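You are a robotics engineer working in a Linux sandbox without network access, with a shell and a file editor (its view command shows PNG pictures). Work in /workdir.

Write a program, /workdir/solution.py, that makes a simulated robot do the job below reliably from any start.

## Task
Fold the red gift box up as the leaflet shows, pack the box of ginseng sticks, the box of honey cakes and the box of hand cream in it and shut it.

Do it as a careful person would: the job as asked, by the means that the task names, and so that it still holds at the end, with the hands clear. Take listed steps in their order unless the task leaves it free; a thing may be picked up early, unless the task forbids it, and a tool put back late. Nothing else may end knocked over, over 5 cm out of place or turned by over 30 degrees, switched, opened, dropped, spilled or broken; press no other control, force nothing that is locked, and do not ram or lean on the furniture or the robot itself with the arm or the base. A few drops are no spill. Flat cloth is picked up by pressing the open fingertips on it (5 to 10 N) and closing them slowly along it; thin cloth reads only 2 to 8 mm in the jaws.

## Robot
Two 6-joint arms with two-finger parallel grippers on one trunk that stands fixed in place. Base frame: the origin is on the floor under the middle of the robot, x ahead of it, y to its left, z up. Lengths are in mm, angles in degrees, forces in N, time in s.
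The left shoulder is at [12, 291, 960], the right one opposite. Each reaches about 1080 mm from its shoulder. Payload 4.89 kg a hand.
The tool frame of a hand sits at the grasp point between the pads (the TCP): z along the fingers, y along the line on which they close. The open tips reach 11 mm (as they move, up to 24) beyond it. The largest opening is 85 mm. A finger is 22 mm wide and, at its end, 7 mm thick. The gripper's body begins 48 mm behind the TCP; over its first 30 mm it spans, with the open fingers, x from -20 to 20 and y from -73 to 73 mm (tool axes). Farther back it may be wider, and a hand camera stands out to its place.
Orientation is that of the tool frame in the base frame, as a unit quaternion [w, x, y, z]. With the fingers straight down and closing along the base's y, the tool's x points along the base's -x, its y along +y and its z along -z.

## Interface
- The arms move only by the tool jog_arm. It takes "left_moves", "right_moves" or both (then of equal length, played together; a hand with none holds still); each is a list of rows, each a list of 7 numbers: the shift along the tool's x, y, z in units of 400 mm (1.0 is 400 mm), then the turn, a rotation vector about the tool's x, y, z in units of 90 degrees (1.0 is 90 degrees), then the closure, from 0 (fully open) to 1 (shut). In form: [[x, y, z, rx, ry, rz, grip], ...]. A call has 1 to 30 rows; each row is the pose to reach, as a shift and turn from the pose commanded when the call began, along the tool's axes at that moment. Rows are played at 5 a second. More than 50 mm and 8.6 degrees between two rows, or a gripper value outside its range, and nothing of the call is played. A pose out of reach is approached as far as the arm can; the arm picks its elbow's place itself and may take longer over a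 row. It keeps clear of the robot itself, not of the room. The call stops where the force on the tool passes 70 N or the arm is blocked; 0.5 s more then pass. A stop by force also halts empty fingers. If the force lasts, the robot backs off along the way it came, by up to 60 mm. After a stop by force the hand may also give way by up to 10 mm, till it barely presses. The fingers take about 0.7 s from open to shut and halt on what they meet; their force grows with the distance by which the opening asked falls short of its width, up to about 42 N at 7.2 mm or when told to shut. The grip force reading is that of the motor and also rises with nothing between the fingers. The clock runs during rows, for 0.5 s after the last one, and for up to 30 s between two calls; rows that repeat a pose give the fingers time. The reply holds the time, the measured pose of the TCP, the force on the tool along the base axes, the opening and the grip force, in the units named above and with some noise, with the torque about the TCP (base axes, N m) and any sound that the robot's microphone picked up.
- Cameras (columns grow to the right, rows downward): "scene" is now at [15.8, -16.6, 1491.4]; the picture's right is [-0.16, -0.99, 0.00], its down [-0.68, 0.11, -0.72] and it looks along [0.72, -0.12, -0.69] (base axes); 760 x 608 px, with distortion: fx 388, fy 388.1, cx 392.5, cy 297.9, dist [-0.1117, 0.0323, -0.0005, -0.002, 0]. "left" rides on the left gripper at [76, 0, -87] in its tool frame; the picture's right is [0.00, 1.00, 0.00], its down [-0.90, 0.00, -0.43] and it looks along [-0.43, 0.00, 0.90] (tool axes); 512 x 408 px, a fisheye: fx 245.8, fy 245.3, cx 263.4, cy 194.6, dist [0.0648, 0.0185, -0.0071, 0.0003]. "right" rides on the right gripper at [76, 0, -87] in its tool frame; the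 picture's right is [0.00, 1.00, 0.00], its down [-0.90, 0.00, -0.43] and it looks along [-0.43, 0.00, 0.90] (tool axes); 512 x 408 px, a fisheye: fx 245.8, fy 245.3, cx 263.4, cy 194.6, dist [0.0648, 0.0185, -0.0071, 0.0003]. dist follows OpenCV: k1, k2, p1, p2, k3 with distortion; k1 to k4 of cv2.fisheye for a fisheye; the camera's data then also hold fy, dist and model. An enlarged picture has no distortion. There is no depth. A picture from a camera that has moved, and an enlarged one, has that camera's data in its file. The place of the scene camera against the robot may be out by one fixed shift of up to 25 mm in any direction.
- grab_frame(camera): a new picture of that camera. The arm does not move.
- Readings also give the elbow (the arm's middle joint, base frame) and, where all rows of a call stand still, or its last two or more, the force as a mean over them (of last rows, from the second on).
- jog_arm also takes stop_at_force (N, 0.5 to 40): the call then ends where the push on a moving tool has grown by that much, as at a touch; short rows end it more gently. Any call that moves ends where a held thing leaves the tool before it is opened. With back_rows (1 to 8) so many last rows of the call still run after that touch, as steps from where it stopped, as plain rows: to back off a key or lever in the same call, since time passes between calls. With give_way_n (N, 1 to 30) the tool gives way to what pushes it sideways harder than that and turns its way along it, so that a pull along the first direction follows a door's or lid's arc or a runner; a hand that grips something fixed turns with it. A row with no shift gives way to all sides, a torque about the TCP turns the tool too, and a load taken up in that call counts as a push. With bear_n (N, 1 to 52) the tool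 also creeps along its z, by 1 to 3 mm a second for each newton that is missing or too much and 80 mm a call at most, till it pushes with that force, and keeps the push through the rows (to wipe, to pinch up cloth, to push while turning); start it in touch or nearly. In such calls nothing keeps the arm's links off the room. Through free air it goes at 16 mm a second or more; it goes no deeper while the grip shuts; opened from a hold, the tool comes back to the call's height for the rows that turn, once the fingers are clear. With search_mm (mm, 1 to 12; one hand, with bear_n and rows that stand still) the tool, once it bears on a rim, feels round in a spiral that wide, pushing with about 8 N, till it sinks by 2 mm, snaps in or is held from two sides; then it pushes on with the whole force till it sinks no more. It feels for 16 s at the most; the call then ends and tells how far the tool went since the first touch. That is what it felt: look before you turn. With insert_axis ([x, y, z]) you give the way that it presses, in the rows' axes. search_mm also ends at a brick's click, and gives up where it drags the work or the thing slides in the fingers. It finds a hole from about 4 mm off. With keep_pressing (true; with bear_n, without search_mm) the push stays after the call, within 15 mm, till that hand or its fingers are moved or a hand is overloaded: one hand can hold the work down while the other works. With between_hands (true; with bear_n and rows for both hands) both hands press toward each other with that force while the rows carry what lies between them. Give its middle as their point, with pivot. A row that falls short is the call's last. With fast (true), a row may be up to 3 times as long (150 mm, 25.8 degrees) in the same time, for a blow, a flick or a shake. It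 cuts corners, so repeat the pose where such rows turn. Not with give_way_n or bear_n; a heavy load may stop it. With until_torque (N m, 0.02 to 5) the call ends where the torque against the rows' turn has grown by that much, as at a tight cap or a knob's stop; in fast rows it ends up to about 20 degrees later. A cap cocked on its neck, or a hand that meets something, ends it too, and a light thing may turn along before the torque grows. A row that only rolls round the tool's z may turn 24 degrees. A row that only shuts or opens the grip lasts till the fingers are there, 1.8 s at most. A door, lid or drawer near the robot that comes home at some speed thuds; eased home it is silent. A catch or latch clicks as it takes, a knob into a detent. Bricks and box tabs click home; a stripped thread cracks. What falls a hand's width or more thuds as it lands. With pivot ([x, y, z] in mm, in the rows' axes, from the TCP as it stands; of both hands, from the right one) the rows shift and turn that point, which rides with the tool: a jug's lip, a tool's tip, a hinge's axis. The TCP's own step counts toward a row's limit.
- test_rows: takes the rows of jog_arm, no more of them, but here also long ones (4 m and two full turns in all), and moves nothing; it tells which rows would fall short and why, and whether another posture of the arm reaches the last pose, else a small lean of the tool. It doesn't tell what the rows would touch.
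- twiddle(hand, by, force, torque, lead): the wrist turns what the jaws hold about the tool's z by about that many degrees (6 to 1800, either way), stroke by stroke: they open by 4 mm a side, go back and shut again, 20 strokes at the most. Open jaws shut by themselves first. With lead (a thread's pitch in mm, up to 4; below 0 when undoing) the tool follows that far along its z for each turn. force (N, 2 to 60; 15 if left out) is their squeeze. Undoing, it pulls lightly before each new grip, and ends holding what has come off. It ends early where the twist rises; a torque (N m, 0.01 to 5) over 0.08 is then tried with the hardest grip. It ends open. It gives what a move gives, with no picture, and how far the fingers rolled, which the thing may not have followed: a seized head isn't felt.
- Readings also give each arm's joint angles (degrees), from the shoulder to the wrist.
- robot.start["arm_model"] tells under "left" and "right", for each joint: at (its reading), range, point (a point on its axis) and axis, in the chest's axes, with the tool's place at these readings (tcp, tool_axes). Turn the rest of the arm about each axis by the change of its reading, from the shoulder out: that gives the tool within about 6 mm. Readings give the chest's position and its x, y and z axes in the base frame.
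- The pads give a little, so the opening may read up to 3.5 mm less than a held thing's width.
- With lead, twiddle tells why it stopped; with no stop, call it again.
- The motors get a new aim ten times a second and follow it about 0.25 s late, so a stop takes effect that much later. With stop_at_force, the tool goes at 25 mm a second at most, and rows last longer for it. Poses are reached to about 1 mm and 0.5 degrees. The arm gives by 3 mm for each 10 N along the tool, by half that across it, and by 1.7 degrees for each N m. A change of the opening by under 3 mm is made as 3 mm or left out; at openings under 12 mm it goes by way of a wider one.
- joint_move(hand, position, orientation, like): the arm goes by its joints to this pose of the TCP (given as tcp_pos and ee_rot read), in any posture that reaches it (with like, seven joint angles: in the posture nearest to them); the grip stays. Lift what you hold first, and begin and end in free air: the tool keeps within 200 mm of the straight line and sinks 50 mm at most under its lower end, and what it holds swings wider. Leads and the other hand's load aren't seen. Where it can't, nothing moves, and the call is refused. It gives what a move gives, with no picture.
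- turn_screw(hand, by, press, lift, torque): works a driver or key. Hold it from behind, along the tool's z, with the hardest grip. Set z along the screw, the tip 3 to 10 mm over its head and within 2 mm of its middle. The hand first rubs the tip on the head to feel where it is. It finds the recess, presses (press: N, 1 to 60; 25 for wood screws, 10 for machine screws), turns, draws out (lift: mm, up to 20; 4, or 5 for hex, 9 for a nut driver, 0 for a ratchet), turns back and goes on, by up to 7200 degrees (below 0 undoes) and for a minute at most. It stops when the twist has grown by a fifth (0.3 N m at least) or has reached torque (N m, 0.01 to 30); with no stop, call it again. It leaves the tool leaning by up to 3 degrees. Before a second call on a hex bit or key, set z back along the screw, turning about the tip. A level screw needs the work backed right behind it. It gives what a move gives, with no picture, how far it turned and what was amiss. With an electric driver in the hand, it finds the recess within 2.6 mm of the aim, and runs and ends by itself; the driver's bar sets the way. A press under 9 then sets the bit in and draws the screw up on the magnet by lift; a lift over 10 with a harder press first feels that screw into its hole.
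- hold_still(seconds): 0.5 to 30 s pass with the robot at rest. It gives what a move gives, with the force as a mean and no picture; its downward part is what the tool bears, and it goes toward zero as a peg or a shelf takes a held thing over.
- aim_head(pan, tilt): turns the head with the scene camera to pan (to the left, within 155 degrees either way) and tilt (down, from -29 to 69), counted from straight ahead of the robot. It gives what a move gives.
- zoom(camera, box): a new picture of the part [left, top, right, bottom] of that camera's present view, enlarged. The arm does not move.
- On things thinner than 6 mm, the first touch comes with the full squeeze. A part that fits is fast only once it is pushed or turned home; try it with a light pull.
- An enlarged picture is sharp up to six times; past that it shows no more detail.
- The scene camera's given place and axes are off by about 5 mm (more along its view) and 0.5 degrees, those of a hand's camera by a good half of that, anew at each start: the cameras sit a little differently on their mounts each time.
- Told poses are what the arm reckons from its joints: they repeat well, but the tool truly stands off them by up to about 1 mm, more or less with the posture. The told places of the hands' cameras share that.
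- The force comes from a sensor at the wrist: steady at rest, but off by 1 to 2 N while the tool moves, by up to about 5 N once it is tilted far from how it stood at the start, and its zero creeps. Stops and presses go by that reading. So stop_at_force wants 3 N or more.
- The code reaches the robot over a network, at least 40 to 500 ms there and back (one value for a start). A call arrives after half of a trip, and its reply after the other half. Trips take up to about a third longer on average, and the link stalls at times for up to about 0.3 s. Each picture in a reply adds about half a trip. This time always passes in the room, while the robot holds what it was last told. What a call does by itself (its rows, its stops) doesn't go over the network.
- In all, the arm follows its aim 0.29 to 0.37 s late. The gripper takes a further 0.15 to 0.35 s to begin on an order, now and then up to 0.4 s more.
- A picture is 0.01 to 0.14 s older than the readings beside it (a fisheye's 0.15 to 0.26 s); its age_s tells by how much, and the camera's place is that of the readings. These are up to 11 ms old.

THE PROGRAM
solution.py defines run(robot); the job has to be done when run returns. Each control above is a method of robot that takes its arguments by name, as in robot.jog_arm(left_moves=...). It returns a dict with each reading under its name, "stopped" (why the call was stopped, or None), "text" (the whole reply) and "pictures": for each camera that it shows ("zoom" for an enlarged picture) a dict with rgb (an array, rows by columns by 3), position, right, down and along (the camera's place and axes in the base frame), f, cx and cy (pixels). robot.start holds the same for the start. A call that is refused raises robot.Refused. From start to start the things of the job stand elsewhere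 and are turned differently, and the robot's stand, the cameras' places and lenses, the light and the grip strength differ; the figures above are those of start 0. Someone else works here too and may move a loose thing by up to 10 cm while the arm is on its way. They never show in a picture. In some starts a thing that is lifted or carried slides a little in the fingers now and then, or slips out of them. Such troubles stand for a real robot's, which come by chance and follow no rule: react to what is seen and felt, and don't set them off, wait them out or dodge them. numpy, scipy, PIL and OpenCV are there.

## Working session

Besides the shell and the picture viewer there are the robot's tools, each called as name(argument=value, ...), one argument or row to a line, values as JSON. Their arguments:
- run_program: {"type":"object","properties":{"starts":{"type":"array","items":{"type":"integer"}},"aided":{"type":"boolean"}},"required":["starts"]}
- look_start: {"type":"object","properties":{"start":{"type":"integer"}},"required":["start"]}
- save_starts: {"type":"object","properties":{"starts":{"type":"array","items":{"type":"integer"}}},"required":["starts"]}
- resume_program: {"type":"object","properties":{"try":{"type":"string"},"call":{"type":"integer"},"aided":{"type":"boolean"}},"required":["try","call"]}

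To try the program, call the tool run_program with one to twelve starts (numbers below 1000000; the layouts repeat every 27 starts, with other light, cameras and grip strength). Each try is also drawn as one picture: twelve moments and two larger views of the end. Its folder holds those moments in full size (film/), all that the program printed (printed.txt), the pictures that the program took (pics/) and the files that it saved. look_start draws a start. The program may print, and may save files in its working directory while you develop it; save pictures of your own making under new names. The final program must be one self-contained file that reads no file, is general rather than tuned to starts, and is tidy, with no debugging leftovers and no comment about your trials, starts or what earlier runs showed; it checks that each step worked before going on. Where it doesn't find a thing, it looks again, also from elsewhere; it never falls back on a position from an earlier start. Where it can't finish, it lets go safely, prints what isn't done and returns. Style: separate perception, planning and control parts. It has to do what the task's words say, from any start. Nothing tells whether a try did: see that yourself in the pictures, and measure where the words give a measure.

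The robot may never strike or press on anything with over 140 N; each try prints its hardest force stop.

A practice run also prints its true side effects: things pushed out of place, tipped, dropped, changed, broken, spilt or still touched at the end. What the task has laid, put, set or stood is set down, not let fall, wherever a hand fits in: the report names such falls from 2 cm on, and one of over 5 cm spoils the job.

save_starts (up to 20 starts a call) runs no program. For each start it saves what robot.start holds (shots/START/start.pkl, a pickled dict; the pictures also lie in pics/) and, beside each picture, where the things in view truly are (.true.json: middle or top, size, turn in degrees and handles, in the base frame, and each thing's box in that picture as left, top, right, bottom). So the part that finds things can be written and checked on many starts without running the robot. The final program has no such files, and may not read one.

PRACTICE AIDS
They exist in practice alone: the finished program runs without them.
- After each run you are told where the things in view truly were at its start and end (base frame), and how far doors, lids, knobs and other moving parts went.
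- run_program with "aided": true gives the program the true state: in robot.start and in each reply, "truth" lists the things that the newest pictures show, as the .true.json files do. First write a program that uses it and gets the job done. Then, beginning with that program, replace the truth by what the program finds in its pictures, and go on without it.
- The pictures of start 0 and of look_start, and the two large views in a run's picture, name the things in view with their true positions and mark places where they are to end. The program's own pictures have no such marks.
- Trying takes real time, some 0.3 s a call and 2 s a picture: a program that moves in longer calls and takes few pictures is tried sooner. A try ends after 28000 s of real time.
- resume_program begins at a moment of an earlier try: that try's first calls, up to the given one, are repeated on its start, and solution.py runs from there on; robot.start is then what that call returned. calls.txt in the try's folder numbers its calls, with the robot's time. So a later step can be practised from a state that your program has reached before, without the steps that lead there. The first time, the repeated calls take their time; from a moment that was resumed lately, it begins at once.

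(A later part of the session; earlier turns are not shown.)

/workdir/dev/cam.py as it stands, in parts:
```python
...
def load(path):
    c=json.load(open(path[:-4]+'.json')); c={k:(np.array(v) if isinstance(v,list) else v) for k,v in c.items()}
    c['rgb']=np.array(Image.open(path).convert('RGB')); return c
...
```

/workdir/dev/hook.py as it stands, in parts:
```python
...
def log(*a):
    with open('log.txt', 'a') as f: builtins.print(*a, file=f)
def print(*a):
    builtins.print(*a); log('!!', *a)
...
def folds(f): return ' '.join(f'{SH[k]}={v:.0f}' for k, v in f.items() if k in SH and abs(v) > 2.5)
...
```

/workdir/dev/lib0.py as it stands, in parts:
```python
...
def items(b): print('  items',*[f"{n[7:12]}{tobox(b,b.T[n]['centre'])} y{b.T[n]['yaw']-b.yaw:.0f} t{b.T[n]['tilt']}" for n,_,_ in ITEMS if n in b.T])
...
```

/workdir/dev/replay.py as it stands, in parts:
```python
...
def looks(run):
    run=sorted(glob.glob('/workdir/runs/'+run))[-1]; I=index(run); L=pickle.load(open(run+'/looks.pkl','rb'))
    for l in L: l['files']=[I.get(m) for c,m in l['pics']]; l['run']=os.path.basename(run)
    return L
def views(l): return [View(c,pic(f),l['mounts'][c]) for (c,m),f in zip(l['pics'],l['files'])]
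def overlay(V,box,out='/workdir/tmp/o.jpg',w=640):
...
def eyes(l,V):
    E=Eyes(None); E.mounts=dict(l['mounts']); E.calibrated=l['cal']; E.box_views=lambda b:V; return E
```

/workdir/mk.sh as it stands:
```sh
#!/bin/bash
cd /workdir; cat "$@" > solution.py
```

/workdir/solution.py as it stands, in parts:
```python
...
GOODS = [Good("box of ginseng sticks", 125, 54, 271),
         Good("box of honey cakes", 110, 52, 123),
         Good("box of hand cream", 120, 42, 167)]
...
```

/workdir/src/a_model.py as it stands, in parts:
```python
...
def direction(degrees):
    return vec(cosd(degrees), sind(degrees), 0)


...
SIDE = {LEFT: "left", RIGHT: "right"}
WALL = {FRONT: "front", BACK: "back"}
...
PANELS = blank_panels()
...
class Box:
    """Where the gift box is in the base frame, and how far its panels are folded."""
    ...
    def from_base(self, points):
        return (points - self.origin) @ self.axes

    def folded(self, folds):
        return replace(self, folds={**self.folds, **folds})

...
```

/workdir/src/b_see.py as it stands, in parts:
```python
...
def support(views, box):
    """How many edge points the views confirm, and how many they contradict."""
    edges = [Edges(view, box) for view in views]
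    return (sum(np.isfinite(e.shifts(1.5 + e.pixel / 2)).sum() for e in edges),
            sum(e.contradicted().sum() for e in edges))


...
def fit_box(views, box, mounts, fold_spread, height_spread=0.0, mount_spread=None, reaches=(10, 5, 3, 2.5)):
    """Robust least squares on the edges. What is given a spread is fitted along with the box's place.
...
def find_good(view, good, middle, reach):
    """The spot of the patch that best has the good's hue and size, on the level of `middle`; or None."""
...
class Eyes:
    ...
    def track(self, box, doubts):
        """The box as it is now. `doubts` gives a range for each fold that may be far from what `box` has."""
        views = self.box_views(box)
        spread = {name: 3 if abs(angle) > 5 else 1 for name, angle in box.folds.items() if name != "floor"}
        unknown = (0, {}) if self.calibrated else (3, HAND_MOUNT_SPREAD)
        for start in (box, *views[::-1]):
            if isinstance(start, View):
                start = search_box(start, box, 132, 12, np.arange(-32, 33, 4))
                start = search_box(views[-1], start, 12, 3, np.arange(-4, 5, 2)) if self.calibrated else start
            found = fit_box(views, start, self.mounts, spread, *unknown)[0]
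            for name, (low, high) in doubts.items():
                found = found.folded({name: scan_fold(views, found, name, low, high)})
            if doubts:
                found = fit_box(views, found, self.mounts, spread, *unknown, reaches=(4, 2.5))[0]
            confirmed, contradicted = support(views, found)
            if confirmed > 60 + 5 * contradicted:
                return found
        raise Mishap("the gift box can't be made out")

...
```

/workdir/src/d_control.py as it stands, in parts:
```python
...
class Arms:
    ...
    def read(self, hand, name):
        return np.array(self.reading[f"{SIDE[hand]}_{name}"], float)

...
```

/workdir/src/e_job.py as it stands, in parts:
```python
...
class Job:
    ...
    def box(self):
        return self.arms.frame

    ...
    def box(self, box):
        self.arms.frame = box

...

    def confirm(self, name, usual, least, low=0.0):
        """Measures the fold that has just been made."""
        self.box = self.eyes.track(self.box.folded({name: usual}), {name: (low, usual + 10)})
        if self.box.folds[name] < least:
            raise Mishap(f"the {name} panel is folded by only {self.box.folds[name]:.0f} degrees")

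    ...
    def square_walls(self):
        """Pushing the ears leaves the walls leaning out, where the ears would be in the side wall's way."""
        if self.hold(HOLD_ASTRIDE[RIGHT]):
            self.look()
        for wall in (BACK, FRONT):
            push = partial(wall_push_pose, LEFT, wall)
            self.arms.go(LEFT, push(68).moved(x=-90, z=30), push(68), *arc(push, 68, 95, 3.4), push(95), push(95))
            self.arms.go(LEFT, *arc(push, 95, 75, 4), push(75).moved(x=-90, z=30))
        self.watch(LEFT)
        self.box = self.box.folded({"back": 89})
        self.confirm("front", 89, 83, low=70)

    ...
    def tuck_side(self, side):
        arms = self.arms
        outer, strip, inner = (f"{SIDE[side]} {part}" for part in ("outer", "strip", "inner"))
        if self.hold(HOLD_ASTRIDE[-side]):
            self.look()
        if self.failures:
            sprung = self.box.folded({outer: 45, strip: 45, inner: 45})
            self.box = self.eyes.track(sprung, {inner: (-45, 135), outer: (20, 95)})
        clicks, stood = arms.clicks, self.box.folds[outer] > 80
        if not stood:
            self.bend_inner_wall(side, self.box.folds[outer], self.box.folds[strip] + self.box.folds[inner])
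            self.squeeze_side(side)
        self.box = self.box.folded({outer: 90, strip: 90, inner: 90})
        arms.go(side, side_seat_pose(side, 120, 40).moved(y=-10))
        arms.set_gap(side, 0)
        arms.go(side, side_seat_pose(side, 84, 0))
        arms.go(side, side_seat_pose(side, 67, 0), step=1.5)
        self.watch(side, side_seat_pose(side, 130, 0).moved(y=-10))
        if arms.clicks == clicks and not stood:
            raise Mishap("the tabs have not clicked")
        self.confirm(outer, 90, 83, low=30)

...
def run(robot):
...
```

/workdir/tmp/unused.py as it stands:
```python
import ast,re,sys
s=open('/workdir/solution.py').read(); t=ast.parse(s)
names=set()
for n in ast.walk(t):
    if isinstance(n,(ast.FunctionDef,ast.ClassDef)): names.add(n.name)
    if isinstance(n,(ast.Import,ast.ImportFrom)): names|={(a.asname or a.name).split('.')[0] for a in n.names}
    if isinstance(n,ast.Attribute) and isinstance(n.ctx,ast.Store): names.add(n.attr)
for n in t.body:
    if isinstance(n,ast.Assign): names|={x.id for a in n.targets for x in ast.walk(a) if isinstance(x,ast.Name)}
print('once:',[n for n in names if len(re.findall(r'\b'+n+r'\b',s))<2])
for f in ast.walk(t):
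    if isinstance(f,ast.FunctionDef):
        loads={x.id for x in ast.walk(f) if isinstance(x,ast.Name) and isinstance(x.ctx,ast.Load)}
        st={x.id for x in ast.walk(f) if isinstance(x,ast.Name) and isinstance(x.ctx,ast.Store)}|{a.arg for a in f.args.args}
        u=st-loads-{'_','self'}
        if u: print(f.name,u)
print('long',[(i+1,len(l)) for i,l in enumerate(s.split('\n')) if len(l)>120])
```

View /workdir/tmp/o.jpg

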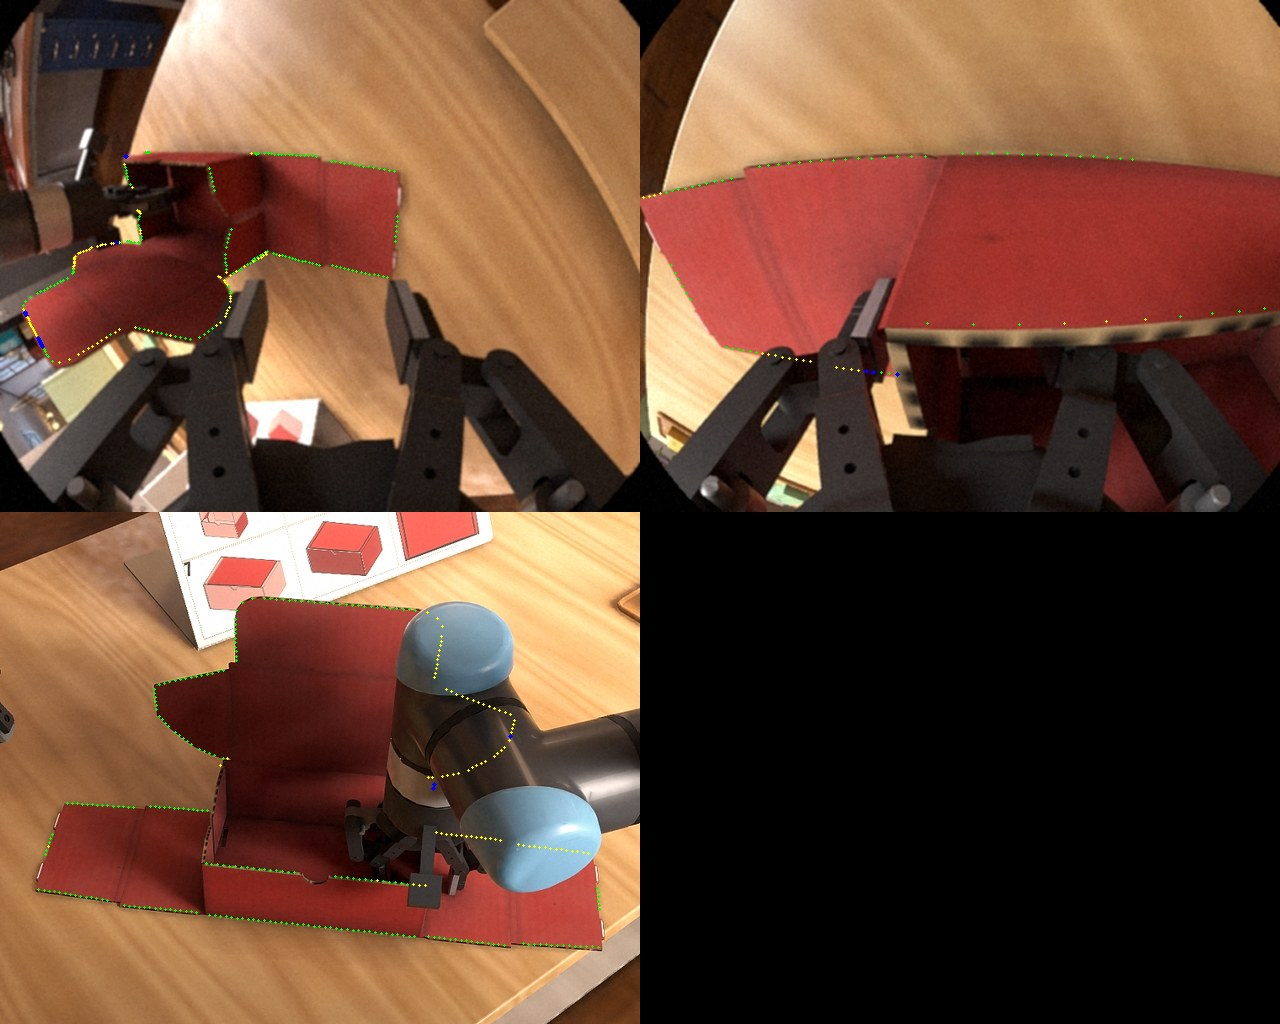

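```bash
cd /workdir && cat > tmp/f2.py <<'E'
exec(open('/workdir/dev/replay.py').read())
import re
from multiprocessing import Pool
LIDP=('lid','flap','left wing','right wing')
def one(run):
    out=[]
    steps={int(m[1]):int(m[2]) for m in re.finditer(r'== STEP (\d+) after call (\d+)',open(run+'/log.txt').read())}
    for l in looks(os.path.basename(run)):
        if l['kind']!='track' or not l['truth'] or l['n']<=steps[14] or None in l['files']: continue
        tb=Box(*l['truth']); r=[]
        for mode in (0,1):
            V=views(l); b=Box(*l['box'])
            if l['found']: b=b.folded({k:l['found'][2][k] for k in l['doubts']})
            if mode: b=b.folded({k:(89 if k=='front' else 90) for k in PANELS if k not in LIDP and k!='floor'})
            sp={k:3 if abs(a)>5 else 1 for k,a in b.folds.items() if k!='floor' and (not mode or k in LIDP)}
            f=fit_box(V,b,l['mounts'],sp)[0]; r+= [*tb.from_base(f.origin)[:2],f.yaw-tb.yaw,*support(V,f)]
        out.append((run[14:],l['n'],max(k for k in steps if steps[k]<l['n']),r))
    return out
with Pool(2) as P: R=sum(P.map(one,sorted(glob.glob('runs/05*'))),[])
pickle.dump(R,open('tmp/f2.pkl','wb'))
for st in range(14,21):
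    A=np.array([r[3] for r in R if r[2]==st]); 
    for m in (0,1):
        B=A[:,5*m:5*m+5]; print(st,m,len(B),'mean',B[:,:3].mean(0),'sd',B[:,:3].std(0),'max',abs(B[:,:3]).max(0),'minmargin',np.sort(B[:,3]-60-5*B[:,4])[:4])
E
nproc; time python3 tmp/f2.py
```

```text
2
14 0 24 mean [0.3 1.3 0. ] sd [0.9 0.7 0.2] max [1.8 2.3 0.5] minmargin [ 64.  98. 103. 108.]
14 1 24 mean [0.4 0.8 0.1] sd [0.9 0.7 0.3] max [2.  1.9 0.7] minmargin [ 44.  93. 109. 111.]
15 0 29 mean [0.3 1.2 0. ] sd [0.9 0.8 0.3] max [1.7 2.2 0.5] minmargin [-122.  -85.    1.  106.]
15 1 29 mean [0.5 0.7 0.1] sd [0.9 0.7 0.2] max [2.1 1.9 0.7] minmargin [ 49.  59.  87. 108.]
16 0 23 mean [ 0.3  1.4 -0. ] sd [0.9 0.7 0.3] max [1.7 2.2 0.5] minmargin [32. 42. 77. 99.]
16 1 23 mean [0.5 0.9 0.1] sd [0.9 0.6 0.2] max [2.1 2.  0.7] minmargin [ 51.  75. 121. 156.]
17 0 35 mean [-0.3  1.7 -0.2] sd [0.8 0.6 0.3] max [2.4 3.  0.8] minmargin [244. 257. 267. 269.]
17 1 35 mean [-0.5  1.6 -0.2] sd [0.7 0.6 0.3] max [2.4 3.  0.8] minmargin [244. 249. 256. 260.]
18 0 35 mean [0.3 1.2 0.1] sd [0.9 0.9 0.3] max [2.6 2.9 0.9] minmargin [193. 194. 216. 217.]
18 1 35 mean [0.4 1.1 0.1] sd [0.9 0.9 0.3] max [2.5 2.7 0.9] minmargin [189. 190. 204. 205.]
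19 0 11 mean [0.8 1.4 0.1] sd [1.  0.8 0.5] max [2.3 2.5 0.9] minmargin [135. 197. 200. 238.]
19 1 11 mean [1.2 1.1 0.2] sd [0.9 0.9 0.4] max [2.4 2.3 0.9] minmargin [ 35. 168. 180. 206.]
20 0 27 mean [-0.4  1.  -0.2] sd [1.  0.7 0.4] max [2.2 2.2 0.8] minmargin [145. 157. 158. 165.]
20 1 27 mean [-0.6  0.2 -0.2] sd [0.9 0.7 0.3] max [2.  1.4 0.7] minmargin [107. 137. 141. 150.]
real	1m25.996s
user	2m16.790s
sys	0m1.245s
```

```bash
cd /workdir && cat tmp/r2.py; cat > tmp/f3.py <<'E'
exec(open('/workdir/dev/replay.py').read())
R=pickle.load(open('tmp/f2.pkl','rb'))
R.sort(key=lambda r:r[3][8]-5*r[3][9])
for r in R[:12]: print(r[:3],np.array(r[3]))
LIDP=('lid','flap','left wing','right wing')
r=R[1]
l=[l for l in looks('05*_start'+r[0]) if l['kind']=='track' and l['n']==r[1]][0]
V=views(l); b=Box(*l['box']).folded({k:(89 if k=='front' else 90) for k in PANELS if k not in LIDP and k!='floor'})
f=fit_box(V,b,l['mounts'],{k:3 if abs(a)>5 else 1 for k,a in b.folds.items() if k in LIDP})[0]
overlay(V,f); print([support([v],f) for v in V])
E
python3 tmp/f3.py
```

```text
exec(open('/workdir/dev/replay.py').read())
import time
for run in sys.argv[2:]:
  for l in looks(run):
    if l['kind']!='track': continue
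    if sys.argv[1]=='pre' and l['cal']: continue
    if sys.argv[1]=="doubt" and not l["doubts"]: continue
    V=views(l); t=Box(*l['truth']) if l['truth'] else None; t0=time.time()
    try: f=eyes(l,V).track(Box(*l['box']),l['doubts'])
    except Mishap: print(run,l['n'],'FAILED'); continue
    print(run[3:],l['n'],f'{time.time()-t0:.1f}s',t and t.from_base(f.origin),t and round(f.yaw-t.yaw,1),[tuple(map(int,support([v],f))) for v in V],[(k,round(f.folds[k]),l['found'] and round(l['found'][2][k]),t and round(t.folds[k])) for k in l['doubts']])
('1057', 436, 19) [  2.3  -0.7  -0.6 285.   18.    2.4  -1.   -0.4 280.   37. ]
('1057', 275, 14) [  1.8  -0.7  -0.2 294.   34.    1.9  -1.1  -0.1 254.   30. ]
('1057', 303, 15) [  1.5  -0.6  -0.3 288.   70.    2.   -1.   -0.1 254.   29. ]
('219', 312, 16) [ -0.9   1.5   0.1 277.   28.   -0.7   1.1   0.1 256.   29. ]
('1057', 341, 15) [  1.7  -0.7  -0.2 291.   46.    2.1  -1.2  -0.  254.   27. ]
('215', 347, 16) [  1.    1.8  -0.4 269.   22.    1.2   1.2  -0.3 235.   20. ]
('1021', 290, 15) [  0.3   2.    0.4 281.   23.    0.3   1.3   0.4 247.   20. ]
('1021', 262, 14) [  0.3   2.1   0.4 277.   20.    0.4   1.3   0.4 248.   19. ]
('217', 391, 20) [ -0.5   1.5   0.2 312.   17.   -0.7   1.1   0.1 287.   24. ]
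('222', 290, 15) [  0.9   0.7   0.5 291.   18.    1.1   0.2   0.6 263.   19. ]
('205', 298, 15) [ -1.5   1.1  -0.2 305.   66.   -1.    1.1   0.1 269.   20. ]
('222', 262, 14) [  1.    0.7   0.5 292.   20.    1.1   0.2   0.5 269.   20. ]
[(np.int64(90), np.int64(25)), (np.int64(25), np.int64(0)), (np.int64(139), np.int64(5))]
```

View /workdir/tmp/o.jpg

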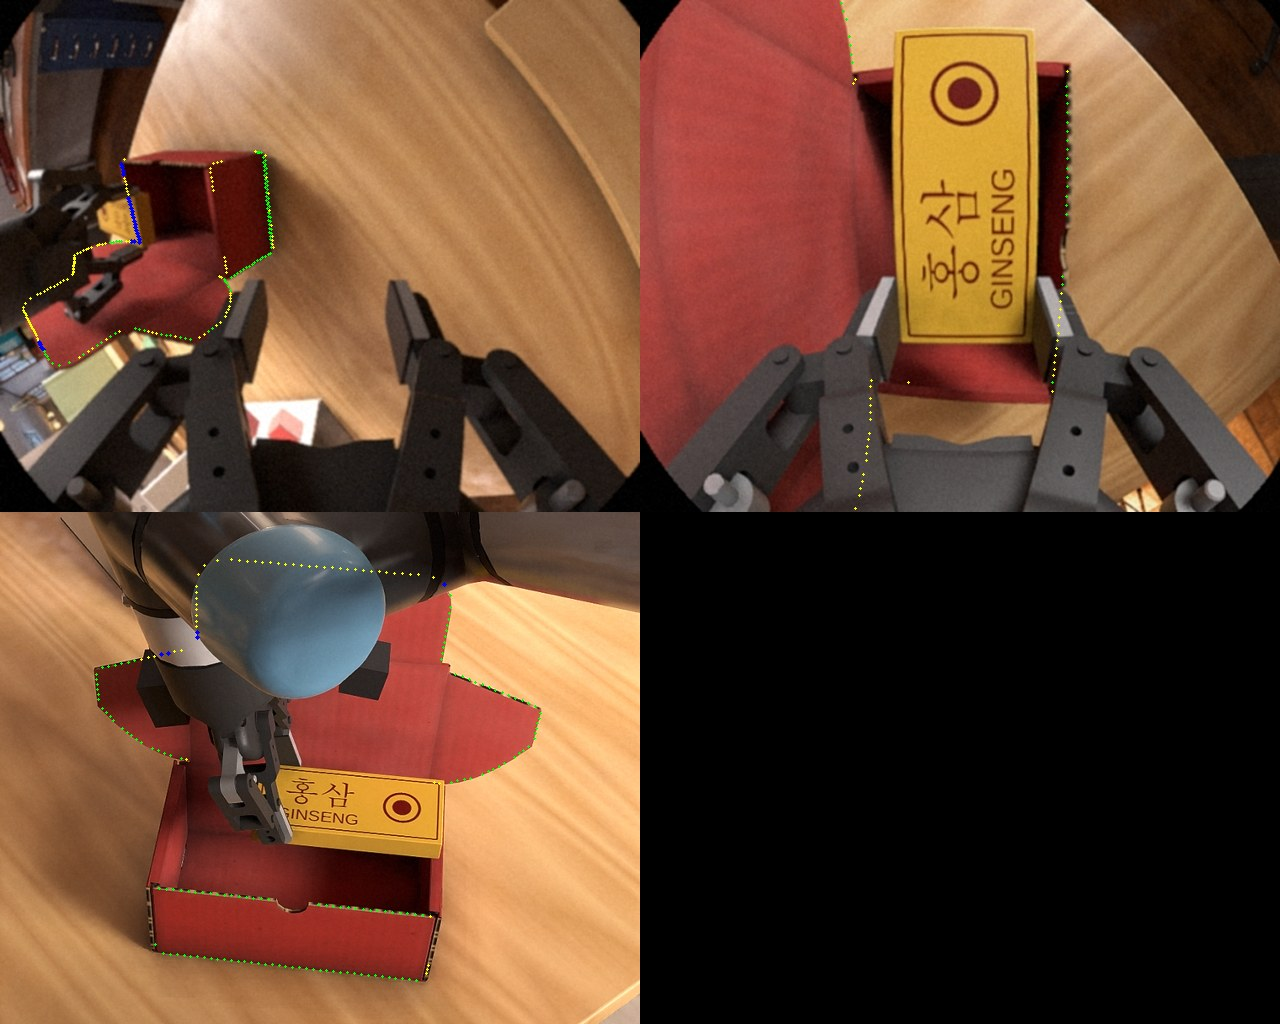

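```bash
cd /workdir && python3 - <<'E'
p='src/e_job.py'; s=open(p).read()
s=s.replace('''    def confirm(self, name, usual, least, low=0.0):
        """Measures the fold that has just been made."""
        self.box = self.eyes.track(self.box.folded({name: usual}), {name: (low, usual + 10)})
''','''    def confirm(self, name, usual, least, low=0.0, high=None):
        """Measures the fold that has just been made."""
        self.box = self.eyes.track(self.box.folded({name: usual}), {name: (low, high or usual + 10)})
''')
s=s.replace('''self.confirm("front", 89, 83, low=70)''','''self.confirm("front", 89, 83, low=70, high=90)''')
s=s.replace('''        self.box = self.box.folded({outer: 90, strip: 90, inner: 90})
''','''        ears = [f"{SIDE[side]} {wall} ear" for wall in WALL.values()]
        self.box = self.box.folded(dict.fromkeys([outer, strip, inner, *ears, *WALL.values()], 90))
''')
open(p,'w').write(s)
E
cat > tmp/f4.py <<'E'
exec(open('/workdir/dev/replay.py').read())
from multiprocessing import Pool
def one(run):
    out=[]; rng=np.random.default_rng(int(run.split('start')[1]))
    for l in looks(os.path.basename(run)):
        if l['kind']!='track' or not l['found'] or not l['cal'] or None in l['files']: continue
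        V=views(l); t=Box(*l['found'])
        for k in range(2):
            d=rng.uniform(10,100)*direction(rng.choice([0,90,180,270,rng.uniform(0,360)])+t.yaw)
            b=replace(t,origin=t.origin+d,yaw=t.yaw+rng.normal()*3*k)
            sp={k:3 if abs(a)>5 else 1 for k,a in b.folds.items() if k!='floor'}
            f=fit_box(V,b,l['mounts'],sp)[0]; out.append((run[14:],l['n'],np.linalg.norm(f.origin-t.origin),*map(int,support(V,f)),*map(int,support(V,t))))
    return out
with Pool(2) as P: R=sum(P.map(one,sorted(glob.glob('runs/05*'))[::2]),[])
W=[r for r in R if r[2]>5]; print(len(R),len(W))
W.sort(key=lambda r:-(r[3]-3*r[4]))
for r in W[:15]: print(r,[r[3]-60-k*r[4] for k in (3,4,5)])
E
time python3 tmp/f4.py
```

```text
424 313
('218', 124, np.float64(5.047998948443023), 480, 73, 661, 8) [201, 128, 55]
('218', 124, np.float64(9.618464837565424), 383, 126, 661, 8) [-55, -181, -307]
('205', 125, np.float64(9.05226686324713), 348, 133, 658, 5) [-111, -244, -377]
('1021', 170, np.float64(16.920357706999255), 303, 125, 500, 9) [-132, -257, -382]
('218', 395, np.float64(9.70780550924825), 184, 86, 257, 8) [-134, -220, -306]
('205', 379, np.float64(7.123239525395239), 173, 118, 356, 4) [-241, -359, -477]
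('205', 125, np.float64(16.38821612488665), 302, 163, 658, 5) [-247, -410, -573]
('1021', 170, np.float64(8.936891904639978), 208, 137, 500, 9) [-263, -400, -537]
('205', 298, np.float64(9.9264865775476), 141, 126, 309, 40) [-297, -423, -549]
('205', 175, np.float64(61.890176916286634), 255, 179, 530, 9) [-342, -521, -700]
('1019', 385, np.float64(20.050795721249905), 155, 148, 302, 9) [-349, -497, -645]
('215', 174, np.float64(32.79220551113751), 222, 176, 484, 4) [-366, -542, -718]
('205', 281, np.float64(10.527607183641077), 239, 183, 468, 16) [-370, -553, -736]
('220', 199, np.float64(15.483430005752384), 187, 167, 352, 5) [-374, -541, -708]
('215', 189, np.float64(49.164594383105715), 180, 165, 481, 1) [-375, -540, -705]
real	1m33.352s
user	2m56.229s
sys	0m0.942s
```

```bash
cd /workdir && sed -i 's/if confirmed > 60 + 5 \* contradicted:/if confirmed > 60 + 4 * contradicted:/' src/b_see.py && cat > tmp/g7.py <<'E'
exec(open('/workdir/dev/replay.py').read())
bad=n=0
for run in sorted(glob.glob('runs/05*')):
    for l in looks(os.path.basename(run)):
        if None in l['files']: continue
        if l['kind']=='good':
            g=[g for g in GOODS if g.name==l['good']][0]; s=find_good(views(l)[0],g,l['middle'],l['reach']); n+=1
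            if (s is None)!=(l['found'] is None) or s and np.linalg.norm(s.middle-l['found'][0])>1.5: bad+=1; print(run,l['n'],g.name,s,l['found'])
        if l['kind']=='track' and l['doubts'].get('front',(0,))[0]==70:
            V=views(l); f=eyes(l,V).track(Box(*l['box']),{'front':(70,90)}); print(run,l['n'],round(f.folds['front']),round(l['truth'][2]['front']))
print(n,bad)
E
python3 tmp/g7.py; ./mk.sh src/*.py; python3 tmp/unused.py; cat dev/dry.py | head -30; awk 'length>120' solution.py | wc -l
```

```text
runs/050_start215 189 89 90
runs/050_start215 275 box of ginseng sticks Spot(middle=array([ 933.6, -454.2,  745.1]), heading=136.7357063293457) (array([ 933. , -452.6,  745.1]), 136.68468475341797)
runs/050_start217 170 88 89
runs/050_start217 277 box of honey cakes Spot(middle=array([ 997.1, -360.9,  745.6]), heading=140.19443130493164) (array([ 998.4, -362. ,  745.6]), 140.19442749023438)
runs/050_start218 176 88 89
runs/050_start218 284 box of honey cakes Spot(middle=array([1010.1, -383.3,  745.5]), heading=143.74615859985352) (array([1012. , -384.6,  745.5]), 143.84181594848633)
runs/050_start218 285 box of honey cakes Spot(middle=array([1012.5, -384.9,  745.5]), heading=143.8806610107422) (array([1014.6, -386.3,  745.5]), 143.90171432495117)
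runs/050_start219 166 88 89
runs/050_start219 297 box of hand cream Spot(middle=array([1051.1, -325.3,  746.1]), heading=129.5226287841797) (array([1049.3, -323.1,  746.1]), 129.42780303955078)
runs/051_start205 175 88 89
runs/051_start205 254 box of ginseng sticks Spot(middle=array([ 950. , -404.9,  745.5]), heading=132.27368927001953) (array([ 948.5, -406.3,  745.5]), 132.27368545532227)
runs/051_start205 255 box of ginseng sticks Spot(middle=array([ 952.5, -407. ,  745.5]), heading=132.23614501953125) (array([ 950.1, -406. ,  745.5]), 132.0317611694336)
runs/051_start206 163 88 89
runs/051_start220 172 88 90
runs/051_start220 250 box of ginseng sticks Spot(middle=array([ 946.4, -481. ,  745.5]), heading=140.29008102416992) (array([ 940.4, -477.9,  745.5]), 137.48955535888672)
runs/051_start222 173 88 90
runs/051_start222 246 box of ginseng sticks Spot(middle=array([ 946.9, -425.9,  745.9]), heading=151.46001815795898) (array([ 945.3, -425.3,  745.9]), 151.31385803222656)
runs/055_start1019 168 88 89
runs/055_start1020 167 88 89
runs/055_start1021 170 90 90
runs/055_start1057 175 87 88
170 9
once: ['run']
long []
import sys,pickle,json,glob
sys.path.insert(0,'dev')
exec(''.join(open(f).read() for f in sorted(glob.glob('src/*.py'))))
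import chk,kin
np.set_printoptions(precision=0,suppress=True,linewidth=220)
N=int(sys.argv[1]); VERB=sys.argv[2:] 
st=pickle.load(open(f'shots/{N}/start.pkl','rb')); T={t['name']:t for t in json.load(open(f'shots/{N}/pics/000_scene.true.json'))['things']}
K={h:kin.Kin(st['arm_model'][h]) for h in('left','right')}
SH={'front':'F','back':'B','lid':'L','flap':'T'}
for s in SIDE.values(): SH.update({f'{s} front ear':s[0]+'fe',f'{s} back ear':s[0]+'be',f'{s} wing':s[0]+'w',f'{s} outer':s[0]+'o',f'{s} strip':s[0]+'t',f'{s} inner':s[0]+'i'})
def foot(p,a,q,b):
    t=np.linalg.lstsq(np.stack([a,-b],1),q-p,rcond=None)[0]; return p+a*t[0]
def arm(h,q):
    p,R,P,A=K[h].fk(q); W2=foot(P[4],A[4],P[5],A[5]); W1=foot(P[3],A[3],P[4],A[4]); S=foot(P[0],A[0],P[1],A[1])
    n=A[3]*np.sign(A[3]@(W1-S)); Fe=W1-n*127; E=P[2]+n*((Fe-P[2])@n); u=(W2-W1)/100
    seg=[(p-R[:,2]*150,W2-R[:,2]*20,42),(W1-u*20,W2,42),(Fe-n*20,W1,42),(E,Fe,42),(E,E-n*0+n*130,60)]
    return np.array([(*(a+(b-a)*t),r) for a,b,r in seg for t in np.linspace(0,1,8)])
class Robot:
    Refused = ValueError
    start=st; n=0; t=0
    def __init__(s):
        s.q={h:K[h].at.copy() for h in K}; s.p={h:(np.array(st[h+'_tcp_pos']),Rotation.from_quat(np.roll(st[h+'_ee_rot'],-1)).as_matrix(),85.) for h in K}
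    def reply(s):
        r=dict(stopped=None,text='heard: click')
        for h,(p,R,g) in s.p.items():
            r[h+'_tcp_pos']=p; r[h+'_ee_rot']=np.roll(Rotation.from_matrix(R).as_quat(),1); low=(p+R[:,2]*tip_reach(g))[2]-11*abs(R[2,0])-(g/2+7)*abs(R[2,1])-725-(3 if job.held and SIDE[job.held.hand]==h else 0)
            r[h+'_contact_force']=vec(0,0,3.4*max(0,-low)); r[h+'_finger_gap']=g+7 if g in(46,44,34) or abs(g-round(g))<1e-6 and round(g) in(46,44,34) and h=='right' else 9.6 if g<1 else g
        return r
    def hold_still(s,seconds): s.t+=seconds; return s.reply()
    def jog_arm(s,stop_at_force=None,**m):
0
```

```bash
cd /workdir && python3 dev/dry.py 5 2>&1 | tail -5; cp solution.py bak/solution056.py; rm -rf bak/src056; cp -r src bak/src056
```

```text
16 pack the box of hand cream 167 408s
17 turn in the right wing 184 434s
18 turn in the left wing 194 467s
19 crease the flap 206 503s
20 shut the lid 212 527s
```

run_program(
  starts=[302,304,305,306],
  aided=false,
)

```text
start 302: the program ran to its end; ended at 904 s after 414 calls; force stops 0; side effects: none; picture: runs/056_start302/film.png
truly, at the start (base frame, mm): red gift box middle [680.0, -145.0, 726.0], turned -20.0 degrees; box of ginseng sticks middle [966.0, -414.0, 737.0], turned -29.0 degrees; red gift box inside top [682.0, -141.0, 728.0], turned -20.0 degrees; box of honey cakes middle [1010.0, -333.0, 737.0], turned -29.0 degrees; box of hand cream middle [1054.0, -252.0, 737.0], turned -29.0 degrees; red gift box left lid wing middle [636.0, 74.0, 726.0], turned to 0.0 degrees (shut 90.0, open 0.0); red gift box left back ear middle [598.0, -14.0, 726.0], turned to 0.0 degrees (shut 90.0, open 0.0); red gift box lid middle [745.0, 36.0, 726.0],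 turned to -0.0 degrees (shut 90.0, open 0.0); red gift box tuck flap middle [775.0, 122.0, 726.0], turned to -0.0 degrees (shut 90.0, open 0.0); red gift box back wall middle [713.0, -54.0, 726.0], turned to -0.0 degrees (shut 90.0, open 0.0); red gift box left wall top middle [514.0, -85.0, 726.0], turned to 0.0 degrees (shut 90.0, open 0.0); red gift box left outer wall middle [552.0, -99.0, 726.0], turned to -0.0 degrees (shut 90.0, open 0.0); red gift box left inner wall middle [476.0, -72.0, 726.0], turned to 0.0 degrees (shut 90.0, open 0.0); red gift box right lid wing middle [853.0, -3.0, 726.0], turned to 0.0 degrees (shut 90.0, open 0.0); red gift box left front ear middle [534.0, -194.0, 726.0], turned to -0.0 degrees (shut 90.0, open 0.0); red gift box right back ear middle [827.0, -96.0, 726.0], turned to 0.0 degrees (shut 90.0, open 0.0)
truly, at the end (base frame, mm): red gift box middle [579.0, 61.0, 726.0], turned -88.0 degrees; red gift box left wall top middle [576.0, 156.0, 801.0], turned to 92.9 degrees (shut 90.0, open 0.0); red gift box right wall top middle [582.0, -34.0, 801.0], turned to 91.6 degrees (shut 90.0, open 0.0); red gift box left outer wall middle [576.0, 160.0, 764.0], turned to 89.7 degrees (shut 90.0, open 0.0); red gift box right front ear middle [549.0, -35.0, 763.0], turned to 89.5 degrees (shut 90.0, open 0.0); red gift box right outer wall middle [582.0, -37.0, 764.0], turned to 89.6 degrees (shut 90.0, open 0.0); red gift box left front ear middle [543.0, 155.0, 763.0], turned to 89.5 degrees (shut 90.0, open 0.0); red gift box left inner wall middle [576.0, 152.0, 764.0], turned to 86.5 degrees (shut 90.0, open 0.0); red gift box left lid wing middle [577.0, 146.0, 772.0], turned to 94.9 degrees (shut 90.0, open 0.0); red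 gift box right inner wall middle [582.0, -30.0, 764.0], turned to 87.9 degrees (shut 90.0, open 0.0); red gift box right lid wing middle [583.0, -23.0, 772.0], turned to 94.9 degrees (shut 90.0, open 0.0); red gift box lid middle [579.0, 61.0, 800.0], turned to 90.5 degrees (shut 90.0, open 0.0); red gift box tuck flap middle [522.0, 59.0, 764.0], turned to 89.2 degrees (shut 90.0, open 0.0); red gift box front wall middle [519.0, 59.0, 764.0], turned to 89.3 degrees (shut 90.0, open 0.0); red gift box back wall middle [637.0, 63.0, 764.0], turned to 91.0 degrees (shut 90.0, open 0.0)
truly, parts that move: red gift box left lid wing turns from 90 (shut) to 0 (open) degrees: 0 at the start, 0 to 160.8 on the way, 94.9 at the end; red gift box left back ear turns from 90 (shut) to 0 (open) degrees: 0 at the start, -33.5 to 149 on the way, 89.5 at the end; red gift box lid turns from 90 (shut) to 0 (open) degrees: -0 at the start, -1.3 to 90.5 on the way, 90.5 at the end; red gift box tuck flap turns from 90 (shut) to 0 (open) degrees: -0 at the start, -0 to 114.6 on the way, 89.2 at the end; red gift box back wall turns from 90 (shut) to 0 (open) degrees: -0 at the start, -0.8 to 149.6 on the way, 91 at the end; red gift box left wall top turns from 90 (shut) to 0 (open) degrees: 0 at the start, -0.8 to 96.4 on the way, 92.9 at the end; red gift box left outer wall turns from 90 (shut) to 0 (open) degrees: -0 at the start, -0 to 90.3 on the way, 89.7 at the end; red gift box left inner wall turns from 90 (shut) to 0 (open) degrees: 0 at the start, 0 to 109.3 on the way, 86.5 at the end
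The gift box is folded, packed and shut.

start 304: the program ran to its end; ended at 832 s after 418 calls; force stops 0; side effects: none; picture: runs/056_start304/film.png
truly, at the start (base frame, mm): red gift box middle [693.0, -179.0, 726.0], turned -47.0 degrees; box of ginseng sticks middle [951.0, -442.0, 737.0], turned -45.0 degrees; red gift box inside top [696.0, -176.0, 728.0], turned -47.0 degrees; box of honey cakes middle [1016.0, -377.0, 737.0], turned -45.0 degrees; box of hand cream middle [1081.0, -311.0, 737.0], turned -45.0 degrees; red gift box left back ear middle [680.0, -25.0, 726.0], turned to 0.0 degrees (shut 90.0, open 0.0); red gift box left lid wing middle [754.0, 36.0, 726.0], turned to 0.0 degrees (shut 90.0, open 0.0); red gift box left inner wall middle [545.0, -20.0, 726.0], turned to 0.0 degrees (shut 90.0, open 0.0); red gift box left wall top middle [572.0, -49.0, 726.0], turned to 0.0 degrees (shut 90.0, open 0.0); red gift box left outer wall middle [600.0, -79.0, 726.0], turned to -0.0 degrees (shut 90.0, open 0.0); red gift box back wall middle [764.0, -113.0, 726.0], turned to -0.0 degrees (shut 90.0, open 0.0); red gift box lid middle [833.0, -48.0, 726.0], turned to -0.0 degrees (shut 90.0, open 0.0); red gift box left front ear middle [540.0, -155.0, 726.0], turned to -0.0 degrees (shut 90.0, open 0.0); red gift box tuck flap middle [900.0, 14.0, 726.0], turned to -0.0 degrees (shut 90.0, open 0.0); red gift box right front ear middle [706.0, -333.0, 726.0], turned to -0.0 degrees (shut 90.0, open 0.0); red gift box front wall middle [622.0, -244.0, 726.0], turned to -0.0 degrees (shut 90.0, open 0.0)
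truly, at the end (base frame, mm): red gift box middle [581.0, 50.0, 726.0], turned -89.0 degrees; red gift box right wall top middle [583.0, -45.0, 801.0], turned to 90.5 degrees (shut 90.0, open 0.0); red gift box left wall top middle [579.0, 145.0, 801.0], turned to 92.9 degrees (shut 90.0, open 0.0); red gift box right front ear middle [551.0, -46.0, 763.0], turned to 89.5 degrees (shut 90.0, open 0.0); red gift box right outer wall middle [584.0, -49.0, 764.0], turned to 89.6 degrees (shut 90.0, open 0.0); red gift box right inner wall middle [583.0, -42.0, 765.0], turned to 89.0 degrees (shut 90.0, open 0.0); red gift box right lid wing middle [585.0, -35.0, 771.0], turned to 94.1 degrees (shut 90.0, open 0.0); red gift box left outer wall middle [579.0, 148.0, 764.0], turned to 89.7 degrees (shut 90.0, open 0.0); red gift box left front ear middle [546.0, 144.0, 763.0], turned to 89.5 degrees (shut 90.0, open 0.0); red gift box left inner wall middle [579.0, 141.0, 764.0], turned to 86.5 degrees (shut 90.0, open 0.0); red gift box left lid wing middle [581.0, 134.0, 771.0], turned to 95.9 degrees (shut 90.0, open 0.0); red gift box lid middle [581.0, 50.0, 799.0], turned to 91.3 degrees (shut 90.0, open 0.0); red gift box front wall middle [522.0, 48.0, 764.0], turned to 89.3 degrees (shut 90.0, open 0.0); red gift box tuck flap middle [525.0, 48.0, 763.0], turned to 88.3 degrees (shut 90.0, open 0.0); red gift box back wall middle [639.0, 51.0, 764.0], turned to 91.0 degrees (shut 90.0, open 0.0)
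truly, parts that move: red gift box left back ear turns from 90 (shut) to 0 (open) degrees: 0 at the start, -34.9 to 149.3 on the way, 89.5 at the end; red gift box left lid wing turns from 90 (shut) to 0 (open) degrees: 0 at the start, 0 to 161.6 on the way, 95.9 at the end; red gift box left inner wall turns from 90 (shut) to 0 (open) degrees: 0 at the start, 0 to 108.2 on the way, 86.5 at the end; red gift box left wall top turns from 90 (shut) to 0 (open) degrees: 0 at the start, -0.8 to 97.6 on the way, 92.9 at the end; red gift box left outer wall turns from 90 (shut) to 0 (open) degrees: -0 at the start, -0 to 90.3 on the way, 89.7 at the end; red gift box back wall turns from 90 (shut) to 0 (open) degrees: -0 at the start, -0.7 to 149.9 on the way, 91 at the end; red gift box lid turns from 90 (shut) to 0 (open) degrees: -0 at the start, -1.8 to 91.3 on the way, 91.3 at the end; red gift box left front ear turns from 90 (shut) to 0 (open) degrees: -0 at the start, -36.9 to 148.3 on the way, 89.5 at the end
The gift box is folded, packed and shut.

start 305: the program ran to its end; ended at 805 s after 413 calls; force stops 0; side effects: none; picture: runs/056_start305/film.png
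truly, at the start (base frame, mm): red gift box middle [764.0, -132.0, 726.0], turned -16.0 degrees; box of ginseng sticks middle [961.0, -430.0, 737.0], turned -44.0 degrees; red gift box inside top [765.0, -128.0, 728.0], turned -16.0 degrees; box of honey cakes middle [1026.0, -364.0, 737.0], turned -44.0 degrees; box of hand cream middle [1090.0, -298.0, 737.0], turned -44.0 degrees; red gift box left lid wing middle [705.0, 83.0, 726.0], turned to 0.0 degrees (shut 90.0, open 0.0); red gift box left back ear middle [673.0, -8.0, 726.0], turned to 0.0 degrees (shut 90.0, open 0.0); red gift box left inner wall middle [555.0, -73.0, 726.0], turned to 0.0 degrees (shut 90.0, open 0.0); red gift box left wall top middle [594.0, -84.0, 726.0], turned to 0.0 degrees (shut 90.0, open 0.0); red gift box left outer wall middle [633.0, -95.0, 726.0], turned to -0.0 degrees (shut 90.0, open 0.0); red gift box lid middle [816.0, 52.0, 726.0], turned to -0.0 degrees (shut 90.0, open 0.0); red gift box back wall middle [790.0, -39.0, 726.0], turned to -0.0 degrees (shut 90.0, open 0.0); red gift box tuck flap middle [840.0, 140.0, 726.0], turned to -0.0 degrees (shut 90.0, open 0.0); red gift box left front ear middle [621.0, -191.0, 726.0], turned to -0.0 degrees (shut 90.0, open 0.0)
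truly, at the end (base frame, mm): red gift box middle [574.0, 57.0, 726.0], turned -88.0 degrees; red gift box right wall top middle [578.0, -38.0, 801.0], turned to 91.5 degrees (shut 90.0, open 0.0); red gift box left wall top middle [571.0, 152.0, 801.0], turned to 92.9 degrees (shut 90.0, open 0.0); red gift box right front ear middle [545.0, -39.0, 763.0], turned to 89.5 degrees (shut 90.0, open 0.0); red gift box right outer wall middle [578.0, -41.0, 764.0], turned to 89.6 degrees (shut 90.0, open 0.0); red gift box left outer wall middle [570.0, 156.0, 764.0], turned to 89.7 degrees (shut 90.0, open 0.0); red gift box right inner wall middle [578.0, -34.0, 764.0], turned to 87.9 degrees (shut 90.0, open 0.0); red gift box right lid wing middle [579.0, -27.0, 772.0], turned to 94.6 degrees (shut 90.0, open 0.0); red gift box left front ear middle [538.0, 151.0, 763.0], turned to 89.5 degrees (shut 90.0, open 0.0); red gift box left lid wing middle [572.0, 143.0, 772.0], turned to 92.2 degrees (shut 90.0, open 0.0); red gift box left inner wall middle [571.0, 149.0, 764.0], turned to 86.5 degrees (shut 90.0, open 0.0); red gift box lid middle [575.0, 57.0, 800.0], turned to 90.3 degrees (shut 90.0, open 0.0); red gift box tuck flap middle [518.0, 55.0, 765.0], turned to 89.4 degrees (shut 90.0, open 0.0); red gift box front wall middle [515.0, 55.0, 764.0], turned to 89.3 degrees (shut 90.0, open 0.0); red gift box back wall middle [633.0, 60.0, 764.0], turned to 91.0 degrees (shut 90.0, open 0.0)
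truly, parts that move: red gift box left lid wing turns from 90 (shut) to 0 (open) degrees: 0 at the start, 0 to 161.6 on the way, 92.2 at the end; red gift box left back ear turns from 90 (shut) to 0 (open) degrees: 0 at the start, -38.8 to 149.1 on the way, 89.5 at the end; red gift box left inner wall turns from 90 (shut) to 0 (open) degrees: 0 at the start, 0 to 109.8 on the way, 86.5 at the end; red gift box left wall top turns from 90 (shut) to 0 (open) degrees: 0 at the start, -0.8 to 94.8 on the way, 92.9 at the end; red gift box left outer wall turns from 90 (shut) to 0 (open) degrees: -0 at the start, -0 to 90.3 on the way, 89.7 at the end; red gift box lid turns from 90 (shut) to 0 (open) degrees: -0 at the start, -1.6 to 90.3 on the way, 90.3 at the end; red gift box back wall turns from 90 (shut) to 0 (open) degrees: -0 at the start, -0.8 to 150.8 on the way, 91 at the end; red gift box tuck flap turns from 90 (shut) to 0 (open) degrees: -0 at the start, -0 to 114.5 on the way, 89.4 at the end
The gift box is folded, packed and shut.

start 306: the program ran to its end; ended at 972 s after 423 calls; force stops 0; side effects: none; picture: runs/056_start306/film.png
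truly, at the start (base frame, mm): red gift box middle [746.0, -85.0, 726.0], turned -25.0 degrees; box of ginseng sticks middle [939.0, -398.0, 737.0], turned -55.0 degrees; red gift box inside top [748.0, -82.0, 728.0], turned -25.0 degrees; box of honey cakes middle [1015.0, -346.0, 737.0], turned -55.0 degrees; box of hand cream middle [1091.0, -294.0, 737.0], turned -55.0 degrees; red gift box left back ear middle [677.0, 53.0, 726.0], turned to 0.0 degrees (shut 90.0, open 0.0); red gift box left outer wall middle [623.0, -27.0, 726.0], turned to -0.0 degrees (shut 90.0, open 0.0); red gift box left wall top middle [586.0, -10.0, 726.0], turned to 0.0 degrees (shut 90.0, open 0.0); red gift box left lid wing middle [723.0, 137.0, 726.0], turned to 0.0 degrees (shut 90.0, open 0.0); red gift box left inner wall middle [550.0, 7.0, 726.0], turned to 0.0 degrees (shut 90.0, open 0.0); red gift box back wall middle [787.0, 2.0, 726.0], turned to -0.0 degrees (shut 90.0, open 0.0); red gift box lid middle [828.0, 88.0, 726.0], turned to -0.0 degrees (shut 90.0, open 0.0); red gift box left front ear middle [595.0, -120.0, 726.0], turned to -0.0 degrees (shut 90.0, open 0.0); red gift box front wall middle [705.0, -172.0, 726.0], turned to 0.0 degrees (shut 90.0, open 0.0); red gift box tuck flap middle [866.0, 170.0, 726.0], turned to -0.0 degrees (shut 90.0, open 0.0); red gift box right back ear middle [896.0, -51.0, 726.0], turned to 0.0 degrees (shut 90.0, open 0.0)
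truly, at the end (base frame, mm): red gift box middle [578.0, 59.0, 726.0], turned -88.0 degrees; red gift box left wall top middle [575.0, 154.0, 801.0], turned to 92.4 degrees (shut 90.0, open 0.0); red gift box right wall top middle [582.0, -36.0, 801.0], turned to 92.6 degrees (shut 90.0, open 0.0); red gift box right front ear middle [549.0, -37.0, 763.0], turned to 89.5 degrees (shut 90.0, open 0.0); red gift box left outer wall middle [574.0, 158.0, 764.0], turned to 89.6 degrees (shut 90.0, open 0.0); red gift box right outer wall middle [582.0, -39.0, 764.0], turned to 89.7 degrees (shut 90.0, open 0.0); red gift box left front ear middle [542.0, 153.0, 763.0], turned to 89.5 degrees (shut 90.0, open 0.0); red gift box left inner wall middle [575.0, 151.0, 764.0], turned to 87.1 degrees (shut 90.0, open 0.0); red gift box right inner wall middle [582.0, -32.0, 764.0], turned to 86.9 degrees (shut 90.0, open 0.0); red gift box left lid wing middle [576.0, 144.0, 773.0], turned to 94.7 degrees (shut 90.0, open 0.0); red gift box right lid wing middle [583.0, -25.0, 773.0], turned to 95.3 degrees (shut 90.0, open 0.0); red gift box lid middle [579.0, 59.0, 801.0], turned to 90.0 degrees (shut 90.0, open 0.0); red gift box tuck flap middle [522.0, 57.0, 765.0], turned to 89.7 degrees (shut 90.0, open 0.0); red gift box front wall middle [519.0, 57.0, 764.0], turned to 89.3 degrees (shut 90.0, open 0.0); red gift box back wall middle [637.0, 62.0, 764.0], turned to 91.0 degrees (shut 90.0, open 0.0)
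truly, parts that move: red gift box left back ear turns from 90 (shut) to 0 (open) degrees: 0 at the start, -38.1 to 146.1 on the way, 89.5 at the end; red gift box left outer wall turns from 90 (shut) to 0 (open) degrees: -0 at the start, -0 to 90.3 on the way, 89.6 at the end; red gift box left wall top turns from 90 (shut) to 0 (open) degrees: 0 at the start, -0.8 to 96.9 on the way, 92.4 at the end; red gift box left lid wing turns from 90 (shut) to 0 (open) degrees: 0 at the start, 0 to 160.2 on the way, 94.7 at the end; red gift box left inner wall turns from 90 (shut) to 0 (open) degrees: 0 at the start, 0 to 104.2 on the way, 87.1 at the end; red gift box back wall turns from 90 (shut) to 0 (open) degrees: -0 at the start, -0.7 to 150.7 on the way, 91 at the end; red gift box lid turns from 90 (shut) to 0 (open) degrees: -0 at the start, -1.8 to 90 on the way, 90 at the end; red gift box left front ear turns from 90 (shut) to 0 (open) degrees: -0 at the start, -37.1 to 146.3 on the way, 89.5 at the end
The gift box is folded, packed and shut.
```

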